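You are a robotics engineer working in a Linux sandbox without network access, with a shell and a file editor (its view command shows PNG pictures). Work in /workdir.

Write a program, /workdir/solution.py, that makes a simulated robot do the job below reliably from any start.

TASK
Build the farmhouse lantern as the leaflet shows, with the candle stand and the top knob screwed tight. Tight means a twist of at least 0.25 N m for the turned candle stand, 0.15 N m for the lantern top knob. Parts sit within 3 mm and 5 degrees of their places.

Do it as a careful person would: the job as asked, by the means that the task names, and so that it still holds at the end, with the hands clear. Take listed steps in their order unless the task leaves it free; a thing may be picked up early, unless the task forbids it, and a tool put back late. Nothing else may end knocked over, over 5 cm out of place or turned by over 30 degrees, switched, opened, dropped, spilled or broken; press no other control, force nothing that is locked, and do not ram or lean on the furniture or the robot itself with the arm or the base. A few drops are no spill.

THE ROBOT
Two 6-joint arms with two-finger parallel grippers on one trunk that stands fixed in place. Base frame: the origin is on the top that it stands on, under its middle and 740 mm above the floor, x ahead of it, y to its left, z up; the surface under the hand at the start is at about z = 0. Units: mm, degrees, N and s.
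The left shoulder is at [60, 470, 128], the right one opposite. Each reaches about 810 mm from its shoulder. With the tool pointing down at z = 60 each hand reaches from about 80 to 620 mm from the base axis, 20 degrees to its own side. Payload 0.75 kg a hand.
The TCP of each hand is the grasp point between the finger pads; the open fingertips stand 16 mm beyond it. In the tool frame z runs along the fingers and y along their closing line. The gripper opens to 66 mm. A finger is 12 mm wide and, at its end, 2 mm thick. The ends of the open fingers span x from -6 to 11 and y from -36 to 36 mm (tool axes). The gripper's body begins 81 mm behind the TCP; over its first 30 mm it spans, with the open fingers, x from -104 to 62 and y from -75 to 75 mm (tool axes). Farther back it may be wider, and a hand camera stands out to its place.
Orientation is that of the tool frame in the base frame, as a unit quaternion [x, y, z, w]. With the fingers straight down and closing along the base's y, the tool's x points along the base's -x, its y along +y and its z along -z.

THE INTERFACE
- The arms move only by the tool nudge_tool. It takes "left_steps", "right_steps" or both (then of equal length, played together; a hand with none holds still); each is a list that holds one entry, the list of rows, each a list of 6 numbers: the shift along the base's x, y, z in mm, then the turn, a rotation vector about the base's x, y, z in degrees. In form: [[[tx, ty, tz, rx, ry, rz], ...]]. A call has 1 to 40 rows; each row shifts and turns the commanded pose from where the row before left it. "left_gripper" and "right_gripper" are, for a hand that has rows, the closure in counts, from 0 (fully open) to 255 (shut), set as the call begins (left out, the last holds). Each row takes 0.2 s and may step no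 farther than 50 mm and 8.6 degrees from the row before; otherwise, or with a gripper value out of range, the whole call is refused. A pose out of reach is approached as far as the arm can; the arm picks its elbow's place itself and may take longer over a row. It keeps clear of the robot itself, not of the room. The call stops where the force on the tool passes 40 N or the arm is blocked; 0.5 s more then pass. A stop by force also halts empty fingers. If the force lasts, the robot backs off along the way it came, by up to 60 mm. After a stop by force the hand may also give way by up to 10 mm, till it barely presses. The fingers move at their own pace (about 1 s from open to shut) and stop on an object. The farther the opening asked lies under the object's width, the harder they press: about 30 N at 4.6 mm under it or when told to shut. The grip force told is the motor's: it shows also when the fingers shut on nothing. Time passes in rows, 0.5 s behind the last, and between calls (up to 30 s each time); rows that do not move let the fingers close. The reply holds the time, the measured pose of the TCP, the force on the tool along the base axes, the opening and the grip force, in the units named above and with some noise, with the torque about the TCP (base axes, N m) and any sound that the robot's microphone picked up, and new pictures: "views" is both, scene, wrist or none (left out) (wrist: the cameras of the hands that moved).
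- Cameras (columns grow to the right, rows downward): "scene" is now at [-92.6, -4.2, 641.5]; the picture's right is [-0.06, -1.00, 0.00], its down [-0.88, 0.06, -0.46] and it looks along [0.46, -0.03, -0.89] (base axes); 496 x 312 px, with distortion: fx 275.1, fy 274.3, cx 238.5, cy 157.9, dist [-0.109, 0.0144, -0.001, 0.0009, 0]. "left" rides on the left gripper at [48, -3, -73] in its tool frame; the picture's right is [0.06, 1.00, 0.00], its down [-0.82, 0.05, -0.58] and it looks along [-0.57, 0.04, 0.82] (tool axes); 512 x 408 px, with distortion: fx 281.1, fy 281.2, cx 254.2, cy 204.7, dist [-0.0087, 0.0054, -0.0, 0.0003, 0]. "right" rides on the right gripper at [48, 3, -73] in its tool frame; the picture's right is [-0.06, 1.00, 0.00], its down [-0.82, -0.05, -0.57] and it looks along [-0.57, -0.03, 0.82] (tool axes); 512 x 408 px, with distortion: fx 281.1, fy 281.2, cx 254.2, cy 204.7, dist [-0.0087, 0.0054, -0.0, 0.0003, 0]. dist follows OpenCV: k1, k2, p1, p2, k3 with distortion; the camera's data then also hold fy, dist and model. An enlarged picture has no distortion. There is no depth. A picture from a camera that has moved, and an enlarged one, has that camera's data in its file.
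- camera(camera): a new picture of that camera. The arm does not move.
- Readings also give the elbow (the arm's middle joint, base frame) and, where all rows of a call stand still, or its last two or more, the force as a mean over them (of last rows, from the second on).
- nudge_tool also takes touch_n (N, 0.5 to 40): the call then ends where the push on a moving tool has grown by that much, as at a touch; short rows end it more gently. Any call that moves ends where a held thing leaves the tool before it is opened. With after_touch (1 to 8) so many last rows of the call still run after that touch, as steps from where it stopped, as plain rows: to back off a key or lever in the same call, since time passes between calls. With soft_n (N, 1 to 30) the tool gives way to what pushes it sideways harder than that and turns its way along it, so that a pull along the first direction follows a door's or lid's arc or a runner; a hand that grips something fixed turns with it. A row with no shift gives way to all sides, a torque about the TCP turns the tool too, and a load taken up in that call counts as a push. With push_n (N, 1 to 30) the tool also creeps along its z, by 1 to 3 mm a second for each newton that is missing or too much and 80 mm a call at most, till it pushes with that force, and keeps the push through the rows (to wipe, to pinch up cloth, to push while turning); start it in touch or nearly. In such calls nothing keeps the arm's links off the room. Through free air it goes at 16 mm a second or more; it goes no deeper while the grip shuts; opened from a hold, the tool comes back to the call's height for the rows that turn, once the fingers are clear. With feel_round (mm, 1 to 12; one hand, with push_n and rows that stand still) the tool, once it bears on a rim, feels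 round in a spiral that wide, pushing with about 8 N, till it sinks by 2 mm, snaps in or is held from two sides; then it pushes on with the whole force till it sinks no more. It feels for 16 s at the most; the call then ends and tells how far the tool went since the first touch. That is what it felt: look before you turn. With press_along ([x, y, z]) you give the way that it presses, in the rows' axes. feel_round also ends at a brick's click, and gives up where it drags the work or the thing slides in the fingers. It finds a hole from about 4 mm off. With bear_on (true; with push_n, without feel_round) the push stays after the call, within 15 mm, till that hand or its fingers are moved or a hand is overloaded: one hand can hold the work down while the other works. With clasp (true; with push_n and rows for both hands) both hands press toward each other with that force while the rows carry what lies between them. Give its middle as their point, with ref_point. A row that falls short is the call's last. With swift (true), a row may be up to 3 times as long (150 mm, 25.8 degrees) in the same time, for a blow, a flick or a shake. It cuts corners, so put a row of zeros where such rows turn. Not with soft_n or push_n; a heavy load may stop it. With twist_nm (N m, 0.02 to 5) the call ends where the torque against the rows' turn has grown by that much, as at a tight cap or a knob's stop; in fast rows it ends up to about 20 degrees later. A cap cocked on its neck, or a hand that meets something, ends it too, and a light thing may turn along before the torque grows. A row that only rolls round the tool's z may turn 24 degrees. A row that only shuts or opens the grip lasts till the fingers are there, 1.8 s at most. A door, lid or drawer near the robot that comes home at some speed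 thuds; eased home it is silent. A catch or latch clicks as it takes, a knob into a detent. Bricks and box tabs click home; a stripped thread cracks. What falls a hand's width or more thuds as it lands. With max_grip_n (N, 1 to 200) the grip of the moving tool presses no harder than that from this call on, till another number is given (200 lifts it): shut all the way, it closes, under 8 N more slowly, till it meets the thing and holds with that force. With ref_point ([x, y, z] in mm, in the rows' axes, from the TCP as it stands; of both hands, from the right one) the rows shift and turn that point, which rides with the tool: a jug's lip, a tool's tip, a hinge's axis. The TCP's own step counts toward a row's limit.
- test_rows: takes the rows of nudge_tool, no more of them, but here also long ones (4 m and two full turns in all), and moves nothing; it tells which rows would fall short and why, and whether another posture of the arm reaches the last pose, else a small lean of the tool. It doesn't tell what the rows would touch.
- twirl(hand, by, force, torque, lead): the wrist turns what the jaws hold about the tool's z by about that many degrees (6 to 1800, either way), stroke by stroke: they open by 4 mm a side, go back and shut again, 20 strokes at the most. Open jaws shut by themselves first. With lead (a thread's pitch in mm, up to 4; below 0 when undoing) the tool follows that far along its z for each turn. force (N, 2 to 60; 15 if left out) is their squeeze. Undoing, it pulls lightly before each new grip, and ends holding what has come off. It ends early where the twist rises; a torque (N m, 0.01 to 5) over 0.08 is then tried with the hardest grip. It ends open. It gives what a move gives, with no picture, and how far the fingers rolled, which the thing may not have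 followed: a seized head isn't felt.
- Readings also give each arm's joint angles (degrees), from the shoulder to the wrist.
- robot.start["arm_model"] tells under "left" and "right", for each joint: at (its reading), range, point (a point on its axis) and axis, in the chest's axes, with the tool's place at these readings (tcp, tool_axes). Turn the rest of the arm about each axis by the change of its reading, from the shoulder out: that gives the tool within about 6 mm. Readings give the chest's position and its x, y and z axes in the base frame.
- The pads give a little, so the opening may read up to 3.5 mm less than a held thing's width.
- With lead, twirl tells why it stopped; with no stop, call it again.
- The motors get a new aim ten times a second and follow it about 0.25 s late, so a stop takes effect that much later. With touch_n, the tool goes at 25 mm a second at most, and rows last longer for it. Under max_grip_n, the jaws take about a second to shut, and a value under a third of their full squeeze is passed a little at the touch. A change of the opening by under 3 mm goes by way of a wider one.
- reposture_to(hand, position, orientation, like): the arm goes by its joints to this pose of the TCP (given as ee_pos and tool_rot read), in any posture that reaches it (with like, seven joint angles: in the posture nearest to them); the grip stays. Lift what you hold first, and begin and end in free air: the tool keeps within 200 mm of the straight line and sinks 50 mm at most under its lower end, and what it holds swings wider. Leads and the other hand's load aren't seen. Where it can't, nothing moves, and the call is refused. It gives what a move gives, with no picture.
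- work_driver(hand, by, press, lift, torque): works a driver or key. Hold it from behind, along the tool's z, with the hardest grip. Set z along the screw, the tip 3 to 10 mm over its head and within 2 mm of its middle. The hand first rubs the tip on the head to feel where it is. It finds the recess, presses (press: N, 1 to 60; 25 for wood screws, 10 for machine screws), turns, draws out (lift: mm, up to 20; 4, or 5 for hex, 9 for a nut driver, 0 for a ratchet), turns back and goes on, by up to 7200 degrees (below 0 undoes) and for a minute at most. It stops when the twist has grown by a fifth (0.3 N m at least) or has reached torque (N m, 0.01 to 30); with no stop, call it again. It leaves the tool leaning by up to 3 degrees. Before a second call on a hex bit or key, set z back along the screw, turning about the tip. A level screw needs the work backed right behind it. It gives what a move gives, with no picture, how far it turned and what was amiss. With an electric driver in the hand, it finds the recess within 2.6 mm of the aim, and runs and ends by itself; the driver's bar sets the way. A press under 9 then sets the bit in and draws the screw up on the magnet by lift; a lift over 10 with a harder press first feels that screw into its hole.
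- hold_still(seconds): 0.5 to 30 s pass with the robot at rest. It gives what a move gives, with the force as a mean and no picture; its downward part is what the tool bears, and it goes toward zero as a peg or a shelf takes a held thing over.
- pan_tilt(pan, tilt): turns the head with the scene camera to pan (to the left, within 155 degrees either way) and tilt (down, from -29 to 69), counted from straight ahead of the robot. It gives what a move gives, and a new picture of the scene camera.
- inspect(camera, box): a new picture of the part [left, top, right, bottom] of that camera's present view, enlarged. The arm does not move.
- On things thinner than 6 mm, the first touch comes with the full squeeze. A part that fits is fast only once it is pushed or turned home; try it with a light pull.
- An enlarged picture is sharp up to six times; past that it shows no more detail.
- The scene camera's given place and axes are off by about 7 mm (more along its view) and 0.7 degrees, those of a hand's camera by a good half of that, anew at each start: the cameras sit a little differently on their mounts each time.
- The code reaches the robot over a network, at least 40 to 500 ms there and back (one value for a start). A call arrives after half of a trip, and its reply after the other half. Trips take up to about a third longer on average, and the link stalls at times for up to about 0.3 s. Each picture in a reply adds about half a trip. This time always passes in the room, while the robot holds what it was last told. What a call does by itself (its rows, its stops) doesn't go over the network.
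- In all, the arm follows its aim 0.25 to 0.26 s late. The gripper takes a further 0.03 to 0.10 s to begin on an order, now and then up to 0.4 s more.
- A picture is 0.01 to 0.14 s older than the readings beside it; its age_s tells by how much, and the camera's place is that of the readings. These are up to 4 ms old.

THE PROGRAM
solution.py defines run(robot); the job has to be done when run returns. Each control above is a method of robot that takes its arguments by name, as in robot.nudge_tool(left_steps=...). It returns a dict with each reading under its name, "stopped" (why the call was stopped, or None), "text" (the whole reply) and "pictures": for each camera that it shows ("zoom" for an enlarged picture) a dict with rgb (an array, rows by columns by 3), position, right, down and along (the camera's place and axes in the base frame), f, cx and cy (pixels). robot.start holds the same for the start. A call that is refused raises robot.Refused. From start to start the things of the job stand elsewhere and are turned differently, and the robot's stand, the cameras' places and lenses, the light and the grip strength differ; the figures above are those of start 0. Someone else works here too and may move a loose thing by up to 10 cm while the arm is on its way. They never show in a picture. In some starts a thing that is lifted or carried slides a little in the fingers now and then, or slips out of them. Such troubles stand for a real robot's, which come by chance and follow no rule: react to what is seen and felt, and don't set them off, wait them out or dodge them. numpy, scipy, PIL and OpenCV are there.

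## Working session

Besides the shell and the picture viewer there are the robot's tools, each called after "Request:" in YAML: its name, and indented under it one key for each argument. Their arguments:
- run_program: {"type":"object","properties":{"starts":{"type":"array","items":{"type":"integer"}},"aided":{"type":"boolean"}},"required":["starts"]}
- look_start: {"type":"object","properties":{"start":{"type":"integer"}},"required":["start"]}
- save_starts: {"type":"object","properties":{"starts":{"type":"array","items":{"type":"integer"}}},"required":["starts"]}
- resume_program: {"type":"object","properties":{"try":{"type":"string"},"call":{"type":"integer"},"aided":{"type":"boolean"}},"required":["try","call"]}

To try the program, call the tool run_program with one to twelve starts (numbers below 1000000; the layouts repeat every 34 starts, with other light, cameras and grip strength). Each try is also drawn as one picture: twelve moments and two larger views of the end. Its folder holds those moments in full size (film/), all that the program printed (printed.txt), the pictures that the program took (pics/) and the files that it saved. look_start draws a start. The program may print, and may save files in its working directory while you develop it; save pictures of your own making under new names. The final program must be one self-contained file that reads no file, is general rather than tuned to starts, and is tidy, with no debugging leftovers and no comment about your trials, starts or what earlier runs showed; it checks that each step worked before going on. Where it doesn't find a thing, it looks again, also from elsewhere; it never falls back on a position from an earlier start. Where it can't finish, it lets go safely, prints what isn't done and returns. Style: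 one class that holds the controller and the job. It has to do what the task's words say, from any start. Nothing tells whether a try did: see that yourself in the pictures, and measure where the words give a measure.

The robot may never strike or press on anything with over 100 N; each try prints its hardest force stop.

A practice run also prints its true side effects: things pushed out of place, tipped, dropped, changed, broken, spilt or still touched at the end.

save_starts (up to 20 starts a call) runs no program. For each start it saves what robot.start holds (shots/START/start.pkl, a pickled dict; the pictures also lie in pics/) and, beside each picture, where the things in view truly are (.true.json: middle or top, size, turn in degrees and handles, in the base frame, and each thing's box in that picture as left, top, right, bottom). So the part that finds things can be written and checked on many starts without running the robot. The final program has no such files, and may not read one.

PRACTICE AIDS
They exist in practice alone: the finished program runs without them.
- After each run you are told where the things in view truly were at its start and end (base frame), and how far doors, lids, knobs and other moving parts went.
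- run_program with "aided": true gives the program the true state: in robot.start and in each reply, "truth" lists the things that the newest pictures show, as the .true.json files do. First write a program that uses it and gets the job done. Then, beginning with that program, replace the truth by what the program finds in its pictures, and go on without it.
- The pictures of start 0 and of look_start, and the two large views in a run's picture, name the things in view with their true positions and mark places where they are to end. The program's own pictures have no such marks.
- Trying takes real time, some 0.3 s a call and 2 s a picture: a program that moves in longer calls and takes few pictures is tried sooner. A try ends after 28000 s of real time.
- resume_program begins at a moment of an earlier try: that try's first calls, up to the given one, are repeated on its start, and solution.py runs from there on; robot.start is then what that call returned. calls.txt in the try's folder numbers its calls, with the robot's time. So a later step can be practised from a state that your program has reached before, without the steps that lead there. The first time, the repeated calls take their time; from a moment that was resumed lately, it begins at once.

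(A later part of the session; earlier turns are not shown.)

View /workdir/pics/m.png

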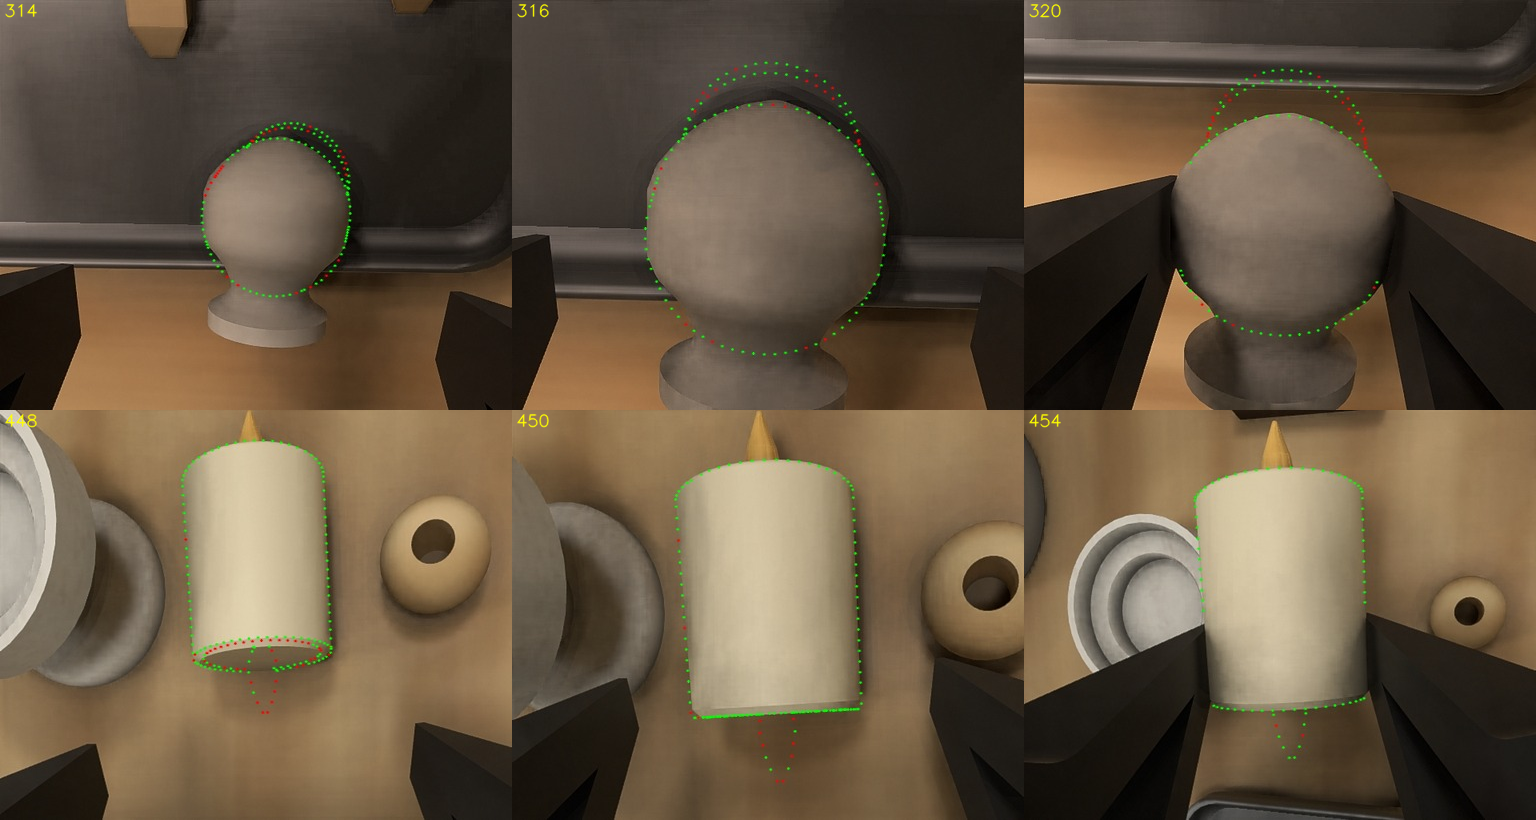

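```bash
cd /workdir/dev; sed -n 1,96p ../src/a_geom.py; sed -n 64,91p ../src/b_parts.py; sed -n 60,78p toy.py
```

```text
"""Builds the farmhouse lantern with two arms, guided by edge models of its parts."""
import collections
import contextlib
import functools
import itertools

import cv2
import numpy as np
from scipy.optimize import least_squares
from scipy.sparse.csgraph import dijkstra
from scipy.spatial import ConvexHull, KDTree
from scipy.spatial.transform import Rotation

UP = np.array([0.0, 0.0, 1.0])
SIGHT = 30  # gaps wider than this are not told apart


# ---------------------------------------------------------------- rigid motions (mm, degrees)

def unit(v):
    v = np.asarray(v, float)
    return v / np.maximum(np.linalg.norm(v, axis=-1, keepdims=True), 1e-12)


def turn(vector):
    return cv2.Rodrigues(np.radians(np.asarray(vector, float)))[0]


def turn_of(rotation):
    return Rotation.from_matrix(rotation).as_rotvec(degrees=True)


def spin(axis, angle):
    """The rotation about one of the three axes; a stack of them for a stack of angles."""
    cos, sin = np.cos(np.radians(angle)), np.sin(np.radians(angle))
    i, j = (axis + 1) % 3, (axis + 2) % 3
    rotation = np.zeros(np.shape(angle) + (3, 3))
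    rotation[..., axis, axis] = 1
    rotation[..., i, i] = rotation[..., j, j] = cos
    rotation[..., j, i], rotation[..., i, j] = sin, -sin
    return rotation


rot_x, rot_y, rot_z = (functools.partial(spin, axis) for axis in range(3))
inverse = np.linalg.inv


def frame(origin=(0, 0, 0), rotation=np.eye(3)):
    pose = np.zeros(np.broadcast_shapes(np.shape(origin)[:-1], rotation.shape[:-2]) + (4, 4))
    pose[..., :3, :3], pose[..., :3, 3], pose[..., 3, 3] = rotation, origin, 1
    return pose


def apply(pose, points):
    origin = pose[:3, 3] if pose.ndim == 2 else pose[..., None, :3, 3]
    return np.asarray(points, float) @ np.swapaxes(pose[..., :3, :3], -1, -2) + origin


def shifted(pose, shift):
    return frame(pose[..., :3, 3] + shift, pose[..., :3, :3])


def stepped(pose, step):
    """The pose after a shift and a turn about its own origin, both in the outer axes."""
    return frame(pose[..., :3, 3] + step[:3], turn(step[3:]) @ pose[..., :3, :3])


def step_between(start, end):
    return np.r_[end[:3, 3] - start[:3, 3], turn_of(end[:3, :3] @ start[:3, :3].T)]


def heading_of(vector):
    return np.degrees(np.arctan2(vector[1], vector[0]))


def level(angle):
    return np.array([np.cos(np.radians(angle)), np.sin(np.radians(angle)), 0.0])


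def wrapped(angle, period=360.0):
    return (angle + period / 2) % period - period / 2


def upright(pose, heading):
    """The pose with its z axis as it is, turned about that till its x axis has the heading."""
    return pose @ frame(rotation=rot_z(heading - heading_of(pose[:3, 0])))


def axes_along(vector):
    """Axes whose third runs along the vector."""
    return np.roll(np.linalg.svd([vector])[2], -1, axis=0).T


def lean_of(pose):
    return np.degrees(np.arccos(np.clip(pose[2, 2], -1, 1)))

    "tray": tray_shape(),
    "leaflet": leaflet_shape(),
    "pole": Solid([np.vstack([polygon(56, 8, 0), polygon(56, 8, 20)]),
                   np.vstack([polygon(36, 8, 0), polygon(30, 8, 560, (-125, 0))])]),
    "plinth": Solid([np.vstack([polygon(112, 8, 0), polygon(112, 8, 25)]),
                     np.vstack([polygon(75, 8, 0), polygon(75, 8, 170)])]),
    "zone": Lathe([(0, 0), (119, 0), (119, 85), (0, 85)]),  # the robot keeps its hand out of this, round the plinth
    "forearm": Solid([box([-25, 320], [-32, 32], [-25, 25])]),
    "floor": floor_shape(),
    "block": block_shape(),
    "rib": rib_shape(),
    "dish": Lathe([(4.5, 0, RING), (43.5, 0), (45.15, 1.45, RING), (46, 16, RING), (43, 16, RING), (42, 3.5),
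                   (4.5, 3.5, RING)], clear=True, fewest=48),
    "stand": Lathe([(0, 12), (4.3, 12), (4.3, 0, RING), (26, 0, RING), (26, 4.9), (21.4, 10), (13.6, 14.4), (11.3, 19),
                    (11.3, 25), (12.7, 30.2), (29, 40, RING), (29, 54, RING), (26.4, 54, RING), (26.4, 46.3, RING),
                    (18.2, 46.3, RING), (18.2, 40, RING), (0, 40)]),
    "votive": Lathe([(0, 0), (15.5, 0), (17, 1.1), (17, 42, RING), (14.5, 42, RING), (14.5, 39.6), (2, 39.6),
                     (3.8, 44.5), (2.4, 52), (0, 57)]),
    "chimney": Lathe([(22.1, 0, RING), (24.5, 0, RING), (24.5, 62, RING), (22.1, 62, RING)], clear=True),
    "roof": Lathe([(4.5, 0), (41.5, 0, RING), (41.5, 3, RING), (12, 3, RING), (12, 18, RING), (4.5, 18, RING)]),
    "ring": Lathe([(20.8 + 6.5 * np.cos(a), 6.9 + 6.6 * np.sin(a)) for a in np.radians(range(-90, 270, 30))], rough=0.7),
    "bead": Lathe([(4.5, 0, RING), (7.5, 0, RING), *((np.sqrt(12.5 ** 2 - z ** 2), 10 + z) for z in range(-8, 9, 2)),
                   (7.5, 20, RING), (4.5, 20, RING)], pitch=1.5),
    "knob": Lathe([(0, 10), (4.2, 10), (4.2, 0, RING), (13.9, 0, RING), (13.9, 4, RING), (11.3, 6), (9.1, 8.5), (9.9, 12),
                   (12.7, 16), (14.45, 18), (15.5, 20), (15.95, 24), (15.85, 28), (14.65, 32), (11, 36), (5.3, 39.4),
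                   (0, 40.6)], pitch=1.5),
}

    def letgo(s,a,fall=False):
        b,a.held=a.held,None
        if s.turning: s.turning=None; return
        st=s.seat(b)
        if st: b.attach(st[0]); b.pose=st[1]@frame(s.rest(b)*UP,rot_z(np.round(heading_of(st[2][:3,0])/90)*90)); return
        m=b.middle; b.attach(None)
        if fall:
            R=rests(b.name,True); R=[r for r in R if lean_of(r[0])<170]; R=R[s.rng.integers(len(R))]; p=R[s.rng.integers(len(R))]
            for i in range(99):
                q=m*[1,1,0]+s.rng.normal(size=3)*[1,1,0]*(25+2*i); b.pose=shifted(p,q)
                g=4*any((np.abs(apply(inverse(t.pose),q)[:2])<[150,130]).all() for t in s.B if t.name=='tray'); b.pose=shifted(b.pose,g*UP); c=apply(b.pose,b.shape.cloud)
                if all(o.shape.distance(apply(inverse(o.pose),c)).min()>3 for o in s.B if o is not b): break
            TAP.say('   TOY dropped',b.name,b.middle,lean_of(b.pose))
        else:
            p=min(np.concatenate([turned(range(0,360,2))@r[0] for r in rests(b.name,True)]),key=lambda p:np.abs(p[:3,:3]-b.pose[:3,:3]).sum())
            g=4*any((np.abs(apply(inverse(t.pose),m)[:2])<[150,130]).all() for t in s.B if t.name=='tray'); b.pose=shifted(p,m*[1,1,0]+g*UP); TAP.say('   TOY set',b.name,m,b.middle,lean_of(b.pose))
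    def reply(s,stopped=None,pics={}):
        r={'stopped':stopped,'text':stopped or '','time_s':s.t,'pictures':pics}
        for a in s.arms:
```

```bash
cd /workdir/dev; sed -n 100,122p ../src/a_geom.py; grep -n "def rib_shape" -A16 ../src/b_parts.py; grep -n "RIB_" ../src/b_parts.py | head -4; grep -n "def tray_shape" -A10 ../src/b_parts.py;  grep -n "def floor_shape" -A14 ../src/b_parts.py
```

```text
class Lathe:
    """A body of revolution about z. The profile (r, z) runs anticlockwise round its section;
    a third entry marks a corner that shows as a ring. A rough one keeps to its profile only that closely."""

    def __init__(self, profile, clear=False, rough=0.0, pitch=2.0, fewest=16):
        self.profile = np.array([p[:2] for p in profile], float)
        self.sharp = np.array([len(p) > 2 for p in profile])
        self.clear, self.rough = clear, rough
        self.radius, self.top = self.profile.max(axis=0)
        self.bottom = self.profile[:, 1].min()
        self.middle = UP * (self.top + self.bottom) / 2
        self.corners = np.vstack([polygon(r * np.cos(np.pi / 16), 16, z) for r, z in self.profile])
        along = np.roll(self.profile, -1, axis=0) - self.profile
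        self.normals = unit(np.c_[along[:, 1], -along[:, 0]])
        counts = np.where(self.profile[:, 0] > 0, np.clip(6.3 * self.profile[:, 0] / pitch, fewest, 72), 0).astype(int)
        self.ring = np.repeat(np.arange(len(counts)), counts)
        self.ring_angle = np.concatenate([(np.arange(n) + 0.5) * 2 * np.pi / max(n, 1) for n in counts])
        counts = np.maximum(np.linalg.norm(along, axis=1) / pitch, 1).astype(int)
        self.side = np.repeat(np.arange(len(counts)), counts)
        self.side_share = np.concatenate([(np.arange(n) + 0.5) / n for n in counts])[:, None]
        outline = np.round((self.profile - [0, self.bottom - SIGHT]) * 4).astype(np.int32)
        section = np.zeros(outline.max(axis=0)[::-1] + 4 * SIGHT, np.uint8)
        cv2.fillPoly(section, [outline], 1)
33:def rib_shape():
34-    """A rib stands on its foot at the origin and bends toward -x. It has a dark dot on each flank."""
35-    body = [rectangle(0, 5.1, 6.2, 0), rectangle(0, 6.25, 8, 2.1)]
36-    body += [rectangle(x, 6.25, 8, z) for x, z in zip(RIB_MIDDLES[1:], RIB_HEIGHTS[1:])]
37-    tenon = [rectangle(RIB_MIDDLES[-1], half, half, z) for half, z in ((5.4, 187.5), (5.4, 193.9), (2.3, 200))]
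38-    pieces, lines = [], 2 * loop(body[0]) + loop(body[1]) + 2 * loop(body[-1]) + loop(tenon[-1])
39-    for flank in (8, -8):
40-        lines += loop(polygon(3.2, 14, 0) @ rot_x(90) + [-49.4, flank, 169.5])
41-    for sections in (body, tenon):
42-        for low, high in zip(sections, sections[1:]):
43-            pieces.append(np.vstack([low, high]))
44-            lines += list(zip(low, high))
45-    return Solid(pieces, lines)
46-
47-
48-def tray_shape():
49-    """The rim of a tray whose long side runs along x."""
8:RIB_HEIGHTS = [0, 27, 40, 56, 72, 90, 110, 130, 155, 182.6, 187.7]
9:RIB_MIDDLES = [0, 0, -0.9, -3.7, -7.6, -13.2, -20.8, -29.4, -41.7, -56.4, -56.4]
36:    body += [rectangle(x, 6.25, 8, z) for x, z in zip(RIB_MIDDLES[1:], RIB_HEIGHTS[1:])]
37:    tenon = [rectangle(RIB_MIDDLES[-1], half, half, z) for half, z in ((5.4, 187.5), (5.4, 193.9), (2.3, 200))]
48:def tray_shape():
49-    """The rim of a tray whose long side runs along x."""
50-    rims = [box([s * 147, s * 155], [-135, 135], [0, 14]) for s in (1, -1)]
51-    rims += [box([-155, 155], [s * 127, s * 135], [0, 14]) for s in (1, -1)]
52-    lines = [([s * 153.6, -115, 14], [s * 153.6, 115, 14]) for s in (1, -1)]
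53-    lines += [([-135, s * 134, 14], [135, s * 134, 14]) for s in (1, -1)]
54-    return Solid(rims, lines, pitch=6.0)
55-
56-
57-def leaflet_shape():
58-    """It stands on its lower edge, along y, and leans back toward +x."""
21:def floor_shape():
22-    corners, lines = prism(95, 8, FLOOR_FEET, FLOOR_TOP)
23-    for angle in (0, 90, 180, 270):
24-        lines += loop(rectangle(MORTISE_RADIUS, 6.7, 8.7, FLOOR_TOP - 1.1) @ rot_z(angle).T)
25-    return Solid([corners - (corners[:, 2:] > FLOOR_FEET) * UP], lines, [bolt(FLOOR_TOP, STUD_TOP)])
26-
27-
28-def block_shape():
29-    corners, lines = prism(29, 4, 0, BLOCK_TOP)
30-    return Solid([corners], lines, [bolt(BLOCK_TOP, ROD_TOP)], pitch=2.0)
31-
32-
33-def rib_shape():
34-    """A rib stands on its foot at the origin and bends toward -x. It has a dark dot on each flank."""
35-    body = [rectangle(0, 5.1, 6.2, 0), rectangle(0, 6.25, 8, 2.1)]
```

```bash
cd /workdir && wc -l src/*.py && cat src/a_geom.py src/b_parts.py
```

```text
   247 src/a_geom.py
   113 src/b_parts.py
   357 src/c_vis.py
   158 src/d_arm.py
   600 src/e_job.py
   457 src/f_steps.py
   154 src/g_top.py
  2086 total
CONTEXT 10: retreat from aim, travel checks arrival, KEEPERS in review. Plan: batch 028 aided (7,8,10,13-16,38,45), then 17-33 unaided with harness, then final build on 34+
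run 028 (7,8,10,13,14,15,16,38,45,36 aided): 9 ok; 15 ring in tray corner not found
"""Builds the farmhouse lantern with two arms, guided by edge models of its parts."""
import collections
import contextlib
import functools
import itertools

import cv2
import numpy as np
from scipy.optimize import least_squares
from scipy.sparse.csgraph import dijkstra
from scipy.spatial import ConvexHull, KDTree
from scipy.spatial.transform import Rotation

UP = np.array([0.0, 0.0, 1.0])
SIGHT = 30  # gaps wider than this are not told apart


# ---------------------------------------------------------------- rigid motions (mm, degrees)

def unit(v):
    v = np.asarray(v, float)
    return v / np.maximum(np.linalg.norm(v, axis=-1, keepdims=True), 1e-12)


def turn(vector):
    return cv2.Rodrigues(np.radians(np.asarray(vector, float)))[0]


def turn_of(rotation):
    return Rotation.from_matrix(rotation).as_rotvec(degrees=True)


def spin(axis, angle):
    """The rotation about one of the three axes; a stack of them for a stack of angles."""
    cos, sin = np.cos(np.radians(angle)), np.sin(np.radians(angle))
    i, j = (axis + 1) % 3, (axis + 2) % 3
    rotation = np.zeros(np.shape(angle) + (3, 3))
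    rotation[..., axis, axis] = 1
    rotation[..., i, i] = rotation[..., j, j] = cos
    rotation[..., j, i], rotation[..., i, j] = sin, -sin
    return rotation


rot_x, rot_y, rot_z = (functools.partial(spin, axis) for axis in range(3))
inverse = np.linalg.inv


def frame(origin=(0, 0, 0), rotation=np.eye(3)):
    pose = np.zeros(np.broadcast_shapes(np.shape(origin)[:-1], rotation.shape[:-2]) + (4, 4))
    pose[..., :3, :3], pose[..., :3, 3], pose[..., 3, 3] = rotation, origin, 1
    return pose


def apply(pose, points):
    origin = pose[:3, 3] if pose.ndim == 2 else pose[..., None, :3, 3]
    return np.asarray(points, float) @ np.swapaxes(pose[..., :3, :3], -1, -2) + origin


def shifted(pose, shift):
    return frame(pose[..., :3, 3] + shift, pose[..., :3, :3])


def stepped(pose, step):
    """The pose after a shift and a turn about its own origin, both in the outer axes."""
    return frame(pose[..., :3, 3] + step[:3], turn(step[3:]) @ pose[..., :3, :3])


def step_between(start, end):
    return np.r_[end[:3, 3] - start[:3, 3], turn_of(end[:3, :3] @ start[:3, :3].T)]


def heading_of(vector):
    return np.degrees(np.arctan2(vector[1], vector[0]))


def level(angle):
    return np.array([np.cos(np.radians(angle)), np.sin(np.radians(angle)), 0.0])


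def wrapped(angle, period=360.0):
    return (angle + period / 2) % period - period / 2


def upright(pose, heading):
    """The pose with its z axis as it is, turned about that till its x axis has the heading."""
    return pose @ frame(rotation=rot_z(heading - heading_of(pose[:3, 0])))


def axes_along(vector):
    """Axes whose third runs along the vector."""
    return np.roll(np.linalg.svd([vector])[2], -1, axis=0).T


def lean_of(pose):
    return np.degrees(np.arccos(np.clip(pose[2, 2], -1, 1)))


# ---------------------------------------------------------------- shapes

class Lathe:
    """A body of revolution about z. The profile (r, z) runs anticlockwise round its section;
    a third entry marks a corner that shows as a ring. A rough one keeps to its profile only that closely."""

    def __init__(self, profile, clear=False, rough=0.0, pitch=2.0, fewest=16):
        self.profile = np.array([p[:2] for p in profile], float)
        self.sharp = np.array([len(p) > 2 for p in profile])
        self.clear, self.rough = clear, rough
        self.radius, self.top = self.profile.max(axis=0)
        self.bottom = self.profile[:, 1].min()
        self.middle = UP * (self.top + self.bottom) / 2
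        self.corners = np.vstack([polygon(r * np.cos(np.pi / 16), 16, z) for r, z in self.profile])
        along = np.roll(self.profile, -1, axis=0) - self.profile
        self.normals = unit(np.c_[along[:, 1], -along[:, 0]])
        counts = np.where(self.profile[:, 0] > 0, np.clip(6.3 * self.profile[:, 0] / pitch, fewest, 72), 0).astype(int)
        self.ring = np.repeat(np.arange(len(counts)), counts)
        self.ring_angle = np.concatenate([(np.arange(n) + 0.5) * 2 * np.pi / max(n, 1) for n in counts])
        counts = np.maximum(np.linalg.norm(along, axis=1) / pitch, 1).astype(int)
        self.side = np.repeat(np.arange(len(counts)), counts)
        self.side_share = np.concatenate([(np.arange(n) + 0.5) / n for n in counts])[:, None]
        outline = np.round((self.profile - [0, self.bottom - SIGHT]) * 4).astype(np.int32)
        section = np.zeros(outline.max(axis=0)[::-1] + 4 * SIGHT, np.uint8)
        cv2.fillPoly(section, [outline], 1)
        self.field = (cv2.distanceTransform(1 - section, cv2.DIST_L2, 5) - cv2.distanceTransform(section, cv2.DIST_L2, 5)) / 4

    def cloud(self):
        return skin([self.corners], 10.0)

    def edges(self, eye):
        """Points and tangents of the rings and the outline as seen from the eye, and which of them count."""
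        r, z = self.profile[self.ring].T
        cos, sin = np.cos(self.ring_angle), np.sin(self.ring_angle)
        radial = eye[0] * cos + eye[1] * sin - r
        after, before = self.normals[self.ring], self.normals[self.ring - 1]
        faces_after = after[:, 0] * radial + after[:, 1] * (eye[2] - z) > 0
        faces_before = before[:, 0] * radial + before[:, 1] * (eye[2] - z) > 0
        shows = np.where(self.sharp[self.ring], faces_after | faces_before | self.clear,
                         (faces_after != faces_before) & (not self.clear))
        points, tangents, valid = [np.c_[r * cos, r * sin, z]], [np.c_[-sin, cos, 0 * z]], [shows]
        start, end = self.profile[self.side], np.roll(self.profile, -1, axis=0)[self.side]
        r, z = (start + self.side_share * (end - start)).T
        nr, nz = self.normals[self.side].T
        grazing = (nr * r + nz * (z - eye[2])) / ((nr + 1e-9) * max(np.hypot(eye[0], eye[1]), 1e-6))
        for sign in (1, -1):
            angle = np.arctan2(eye[1], eye[0]) + sign * np.arccos(np.clip(grazing, -1, 1))
            cos, sin = np.cos(angle), np.sin(angle)
            points.append(np.c_[r * cos, r * sin, z])
            tangents.append(np.c_[-nz * cos, -nz * sin, nr])
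            valid.append((np.abs(grazing) < 0.97) & (nr > 0.1))
        return np.vstack(points), np.vstack(tangents), np.concatenate(valid)

    def hides(self, points, eye):
        hidden = np.zeros(len(points), bool)
        if self.clear:
            return hidden
        rays = unit(eye - points)
        size = np.hypot(self.radius, (self.top - self.bottom) / 2)
        nearest = ((self.middle - points) * rays).sum(axis=1)
        near = np.flatnonzero(np.linalg.norm(points + rays * nearest[:, None] - self.middle, axis=1) < size)
        reach = np.maximum(nearest[near, None] + np.arange(-size, size, 1.0), 0)
        probes = points[near, None] + rays[near, None] * reach[..., None]
        hidden[near] = ((self.distance(probes) < -0.6) & (reach > 0.5)).any(axis=1)
        return hidden

    def distance(self, points):
        rows = np.clip((points[..., 2] - self.bottom + SIGHT) * 4 + 0.5, 0, self.field.shape[0] - 1).astype(int)
        columns = np.minimum(np.hypot(points[..., 0], points[..., 1]) * 4 + 0.5, self.field.shape[1] - 1).astype(int)
        return self.field[rows, columns]


class Solid:
    """Convex pieces, given by their corners, with the straight edges that show and any turned pieces."""

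    def __init__(self, pieces, lines=(), turned=(), pitch=3.0, margin=-0.3):
        self.margin, self.rough = margin, 0.0
        self.pieces = list(pieces)
        self.corners = np.vstack(self.pieces + [piece.corners for piece in turned])
        self.middle = np.vstack(self.pieces).mean(axis=0)
        self.hulls = [np.unique(ConvexHull(piece).equations.round(6), axis=0) for piece in pieces]
        self.turned = list(turned)
        self.lines = np.array(lines, float).reshape(-1, 2, 3)
        counts = np.maximum(np.linalg.norm(self.lines[:, 1] - self.lines[:, 0], axis=1) / pitch, 1).astype(int)
        self.line = np.repeat(np.arange(len(counts)), counts)
        self.share = np.array([(i + 0.5) / n for n in counts for i in range(n)]).reshape(-1, 1)

    def edges(self, eye):
        start, end = self.lines[self.line, 0], self.lines[self.line, 1]
        sets = [(start + self.share * (end - start), unit(end - start), np.ones(len(start), bool))]
        sets += [piece.edges(eye) for piece in self.turned]
        return tuple(np.concatenate(column) for column in zip(*sets))

    def cloud(self):
        return skin(self.pieces + [piece.corners for piece in self.turned], 10.0)

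    def hides(self, points, eye):
        hidden = np.zeros(len(points), bool)
        for planes in self.hulls:
            if (planes[:, :3] @ eye + planes[:, 3]).max() < 5:
                continue
            outside = points @ planes[:, :3].T + planes[:, 3] - self.margin
            rate = (eye - points) @ planes[:, :3].T
            crossing = -outside / np.where(np.abs(rate) < 1e-9, 1e-9, rate)
            enter = np.where(rate < 0, crossing, 0).max(axis=1)
            hidden |= np.maximum(enter, 0) < np.where(rate < 0, 1, crossing).min(axis=1)
        for piece in self.turned:
            hidden |= piece.hides(points, eye)
        return hidden

    def distance(self, points):
        gaps = [(points @ planes[:, :3].T + planes[:, 3]).max(axis=1) for planes in self.hulls]
        return np.min(gaps + [piece.distance(points) for piece in self.turned], axis=0)


def skin(pieces, pitch):
    """Points about a pitch apart all over the hulls of convex pieces."""
    points = [piece[ConvexHull(piece).vertices] for piece in pieces]
    for piece in pieces:
        for triangle in piece[ConvexHull(piece).simplices]:
            n = int(np.linalg.norm(triangle - np.roll(triangle, 1, axis=0), axis=1).max() / pitch) + 1
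            points.append(np.array([(i, j, n - i - j) for i in range(n + 1) for j in range(n + 1 - i)]) / n @ triangle)
    corners, points = np.vstack(points[:len(pieces)]), np.vstack(points)
    return np.vstack([thinned(corners, 2.0), thinned(points, pitch)])


def thinned(points, pitch):
    return points[np.unique(np.round(points / pitch), axis=0, return_index=True)[1]]


def box(xs, ys, zs):
    return np.array(list(itertools.product(xs, ys, zs)), float)


def polygon(apothem, sides, z, middle=(0, 0)):
    return np.array([level((i + 0.5) * 360 / sides) * apothem / np.cos(np.pi / sides) + [*middle, z]
                     for i in range(sides)])


def loop(corners):
    return list(zip(corners, np.roll(corners, -1, axis=0)))


def prism(apothem, sides, bottom, top):
    """The corners and the edges of an upright regular prism."""
    low, high = polygon(apothem, sides, bottom), polygon(apothem, sides, top)
    return np.vstack([low, high]), loop(low) + loop(high) + list(zip(low, high))


# ---------------------------------------------------------------- the parts and the hand

RING = "ring"
TRAY_BED = 4.0
FLOOR_FEET, FLOOR_TOP, STUD_TOP, MORTISE_RADIUS = 3.0, 29.0, 43.0, 74.0
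BLOCK_TOP, ROD_TOP = 19.0, 67.7
RIB_HEIGHTS = [0, 27, 40, 56, 72, 90, 110, 130, 155, 182.6, 187.7]
RIB_MIDDLES = [0, 0, -0.9, -3.7, -7.6, -13.2, -20.8, -29.4, -41.7, -56.4, -56.4]


def rectangle(x, half_x, half_y, z):
    return box([x - half_x, x + half_x], [-half_y, half_y], [z])[[0, 1, 3, 2]]


def bolt(foot, top):
    return Lathe([(0, foot), (3.95, foot, RING), (3.95, top - 12, RING), (3.87, top - 11.7), (3.87, top - 1.5),
                  (2.95, top, RING), (0, top)], pitch=1.5)


def floor_shape():
    corners, lines = prism(95, 8, FLOOR_FEET, FLOOR_TOP)
    for angle in (0, 90, 180, 270):
        lines += loop(rectangle(MORTISE_RADIUS, 6.7, 8.7, FLOOR_TOP - 1.1) @ rot_z(angle).T)
    return Solid([corners - (corners[:, 2:] > FLOOR_FEET) * UP], lines, [bolt(FLOOR_TOP, STUD_TOP)])


def block_shape():
    corners, lines = prism(29, 4, 0, BLOCK_TOP)
    return Solid([corners], lines, [bolt(BLOCK_TOP, ROD_TOP)], pitch=2.0)


def rib_shape():
    """A rib stands on its foot at the origin and bends toward -x. It has a dark dot on each flank."""
    body = [rectangle(0, 5.1, 6.2, 0), rectangle(0, 6.25, 8, 2.1)]
    body += [rectangle(x, 6.25, 8, z) for x, z in zip(RIB_MIDDLES[1:], RIB_HEIGHTS[1:])]
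    tenon = [rectangle(RIB_MIDDLES[-1], half, half, z) for half, z in ((5.4, 187.5), (5.4, 193.9), (2.3, 200))]
    pieces, lines = [], 2 * loop(body[0]) + loop(body[1]) + 2 * loop(body[-1]) + loop(tenon[-1])
    for flank in (8, -8):
        lines += loop(polygon(3.2, 14, 0) @ rot_x(90) + [-49.4, flank, 169.5])
    for sections in (body, tenon):
        for low, high in zip(sections, sections[1:]):
            pieces.append(np.vstack([low, high]))
            lines += list(zip(low, high))
    return Solid(pieces, lines)


def tray_shape():
    """The rim of a tray whose long side runs along x."""
    rims = [box([s * 147, s * 155], [-135, 135], [0, 14]) for s in (1, -1)]
    rims += [box([-155, 155], [s * 127, s * 135], [0, 14]) for s in (1, -1)]
    lines = [([s * 153.6, -115, 14], [s * 153.6, 115, 14]) for s in (1, -1)]
    lines += [([-135, s * 134, 14], [135, s * 134, 14]) for s in (1, -1)]
    return Solid(rims, lines, pitch=6.0)


def leaflet_shape():
    """It stands on its lower edge, along y, and leans back toward +x."""
    face = np.array([[0, -210, 2], [0, 210, 2], [150, 210, 265], [150, -210, 265]], float)
    return Solid([np.vstack([face, box([0, 193], [-210, 210], [0])])], loop(face), pitch=6.0)


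SHAPES = {
    "tray": tray_shape(),
    "leaflet": leaflet_shape(),
    "pole": Solid([np.vstack([polygon(56, 8, 0), polygon(56, 8, 20)]),
                   np.vstack([polygon(36, 8, 0), polygon(30, 8, 560, (-125, 0))])]),
    "plinth": Solid([np.vstack([polygon(112, 8, 0), polygon(112, 8, 25)]),
                     np.vstack([polygon(75, 8, 0), polygon(75, 8, 170)])]),
    "zone": Lathe([(0, 0), (119, 0), (119, 85), (0, 85)]),  # the robot keeps its hand out of this, round the plinth
    "forearm": Solid([box([-25, 320], [-32, 32], [-25, 25])]),
    "floor": floor_shape(),
    "block": block_shape(),
    "rib": rib_shape(),
    "dish": Lathe([(4.5, 0, RING), (43.5, 0), (45.15, 1.45, RING), (46, 16, RING), (43, 16, RING), (42, 3.5),
                   (4.5, 3.5, RING)], clear=True, fewest=48),
    "stand": Lathe([(0, 12), (4.3, 12), (4.3, 0, RING), (26, 0, RING), (26, 4.9), (21.4, 10), (13.6, 14.4), (11.3, 19),
                    (11.3, 25), (12.7, 30.2), (29, 40, RING), (29, 54, RING), (26.4, 54, RING), (26.4, 46.3, RING),
                    (18.2, 46.3, RING), (18.2, 40, RING), (0, 40)]),
    "votive": Lathe([(0, 0), (15.5, 0), (17, 1.1), (17, 42, RING), (14.5, 42, RING), (14.5, 39.6), (2, 39.6),
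                     (3.8, 44.5), (2.4, 52), (0, 57)]),
    "chimney": Lathe([(22.1, 0, RING), (24.5, 0, RING), (24.5, 62, RING), (22.1, 62, RING)], clear=True),
    "roof": Lathe([(4.5, 0), (41.5, 0, RING), (41.5, 3, RING), (12, 3, RING), (12, 18, RING), (4.5, 18, RING)]),
    "ring": Lathe([(20.8 + 6.5 * np.cos(a), 6.9 + 6.6 * np.sin(a)) for a in np.radians(range(-90, 270, 30))], rough=0.7),
    "bead": Lathe([(4.5, 0, RING), (7.5, 0, RING), *((np.sqrt(12.5 ** 2 - z ** 2), 10 + z) for z in range(-8, 9, 2)),
                   (7.5, 20, RING), (4.5, 20, RING)], pitch=1.5),
    "knob": Lathe([(0, 10), (4.2, 10), (4.2, 0, RING), (13.9, 0, RING), (13.9, 4, RING), (11.3, 6), (9.1, 8.5), (9.9, 12),
                   (12.7, 16), (14.45, 18), (15.5, 20), (15.95, 24), (15.85, 28), (14.65, 32), (11, 36), (5.3, 39.4),
                   (0, 40.6)], pitch=1.5),
}


@functools.lru_cache(maxsize=None)
def hand_shape(opening):
    """The hand in the tool frame: two fingers, their carriages, the rail, the motor, the camera and a bracket."""
    inner = opening / 2
    finger = np.vstack([box([-2, 9], [inner, inner + 2.7], [15.5]), box([-21, 22], [inner + 4, inner + 22], [-30]),
                        box([-31, 30], [inner + 7, inner + 30], [-58])])
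    carriage = box([-31, 30], [inner + 7, inner + 30], [-81, -58])
    body = [box([-24, 24], [-64, 64], [-112, -81]), box([-36, 24], [-32, 32], [-215, -112]),
            box([24, 62], [-16, 16], [-102, -68]), box([-112, -24], [-25, 25], [-132, -80])]
    return Solid([piece * [1, side, 1] for piece in (finger, carriage) for side in (1, -1)] + body, margin=1.0)


def finger_edges(opening):
    """The edges of the fingers that their own camera sees."""
    lines = []
    for side in (1, -1):
        tip, heel, outer_tip, back, outer_back = (
            np.array([x, side * (opening / 2 + y), z]) for x, y, z in
            ((-1.1, 0, 15.3), (8.45, 0, 15.3), (8.45, 2.7, 15.3), (-21.35, 5.65, -40.3), (18, 21.2, -30.3)))
        lines += [(tip, back), (tip, heel), (outer_tip, outer_back)]
    return Solid([box([-1, 1], [-1, 1], [-200, -199])], lines, pitch=1.5)
```

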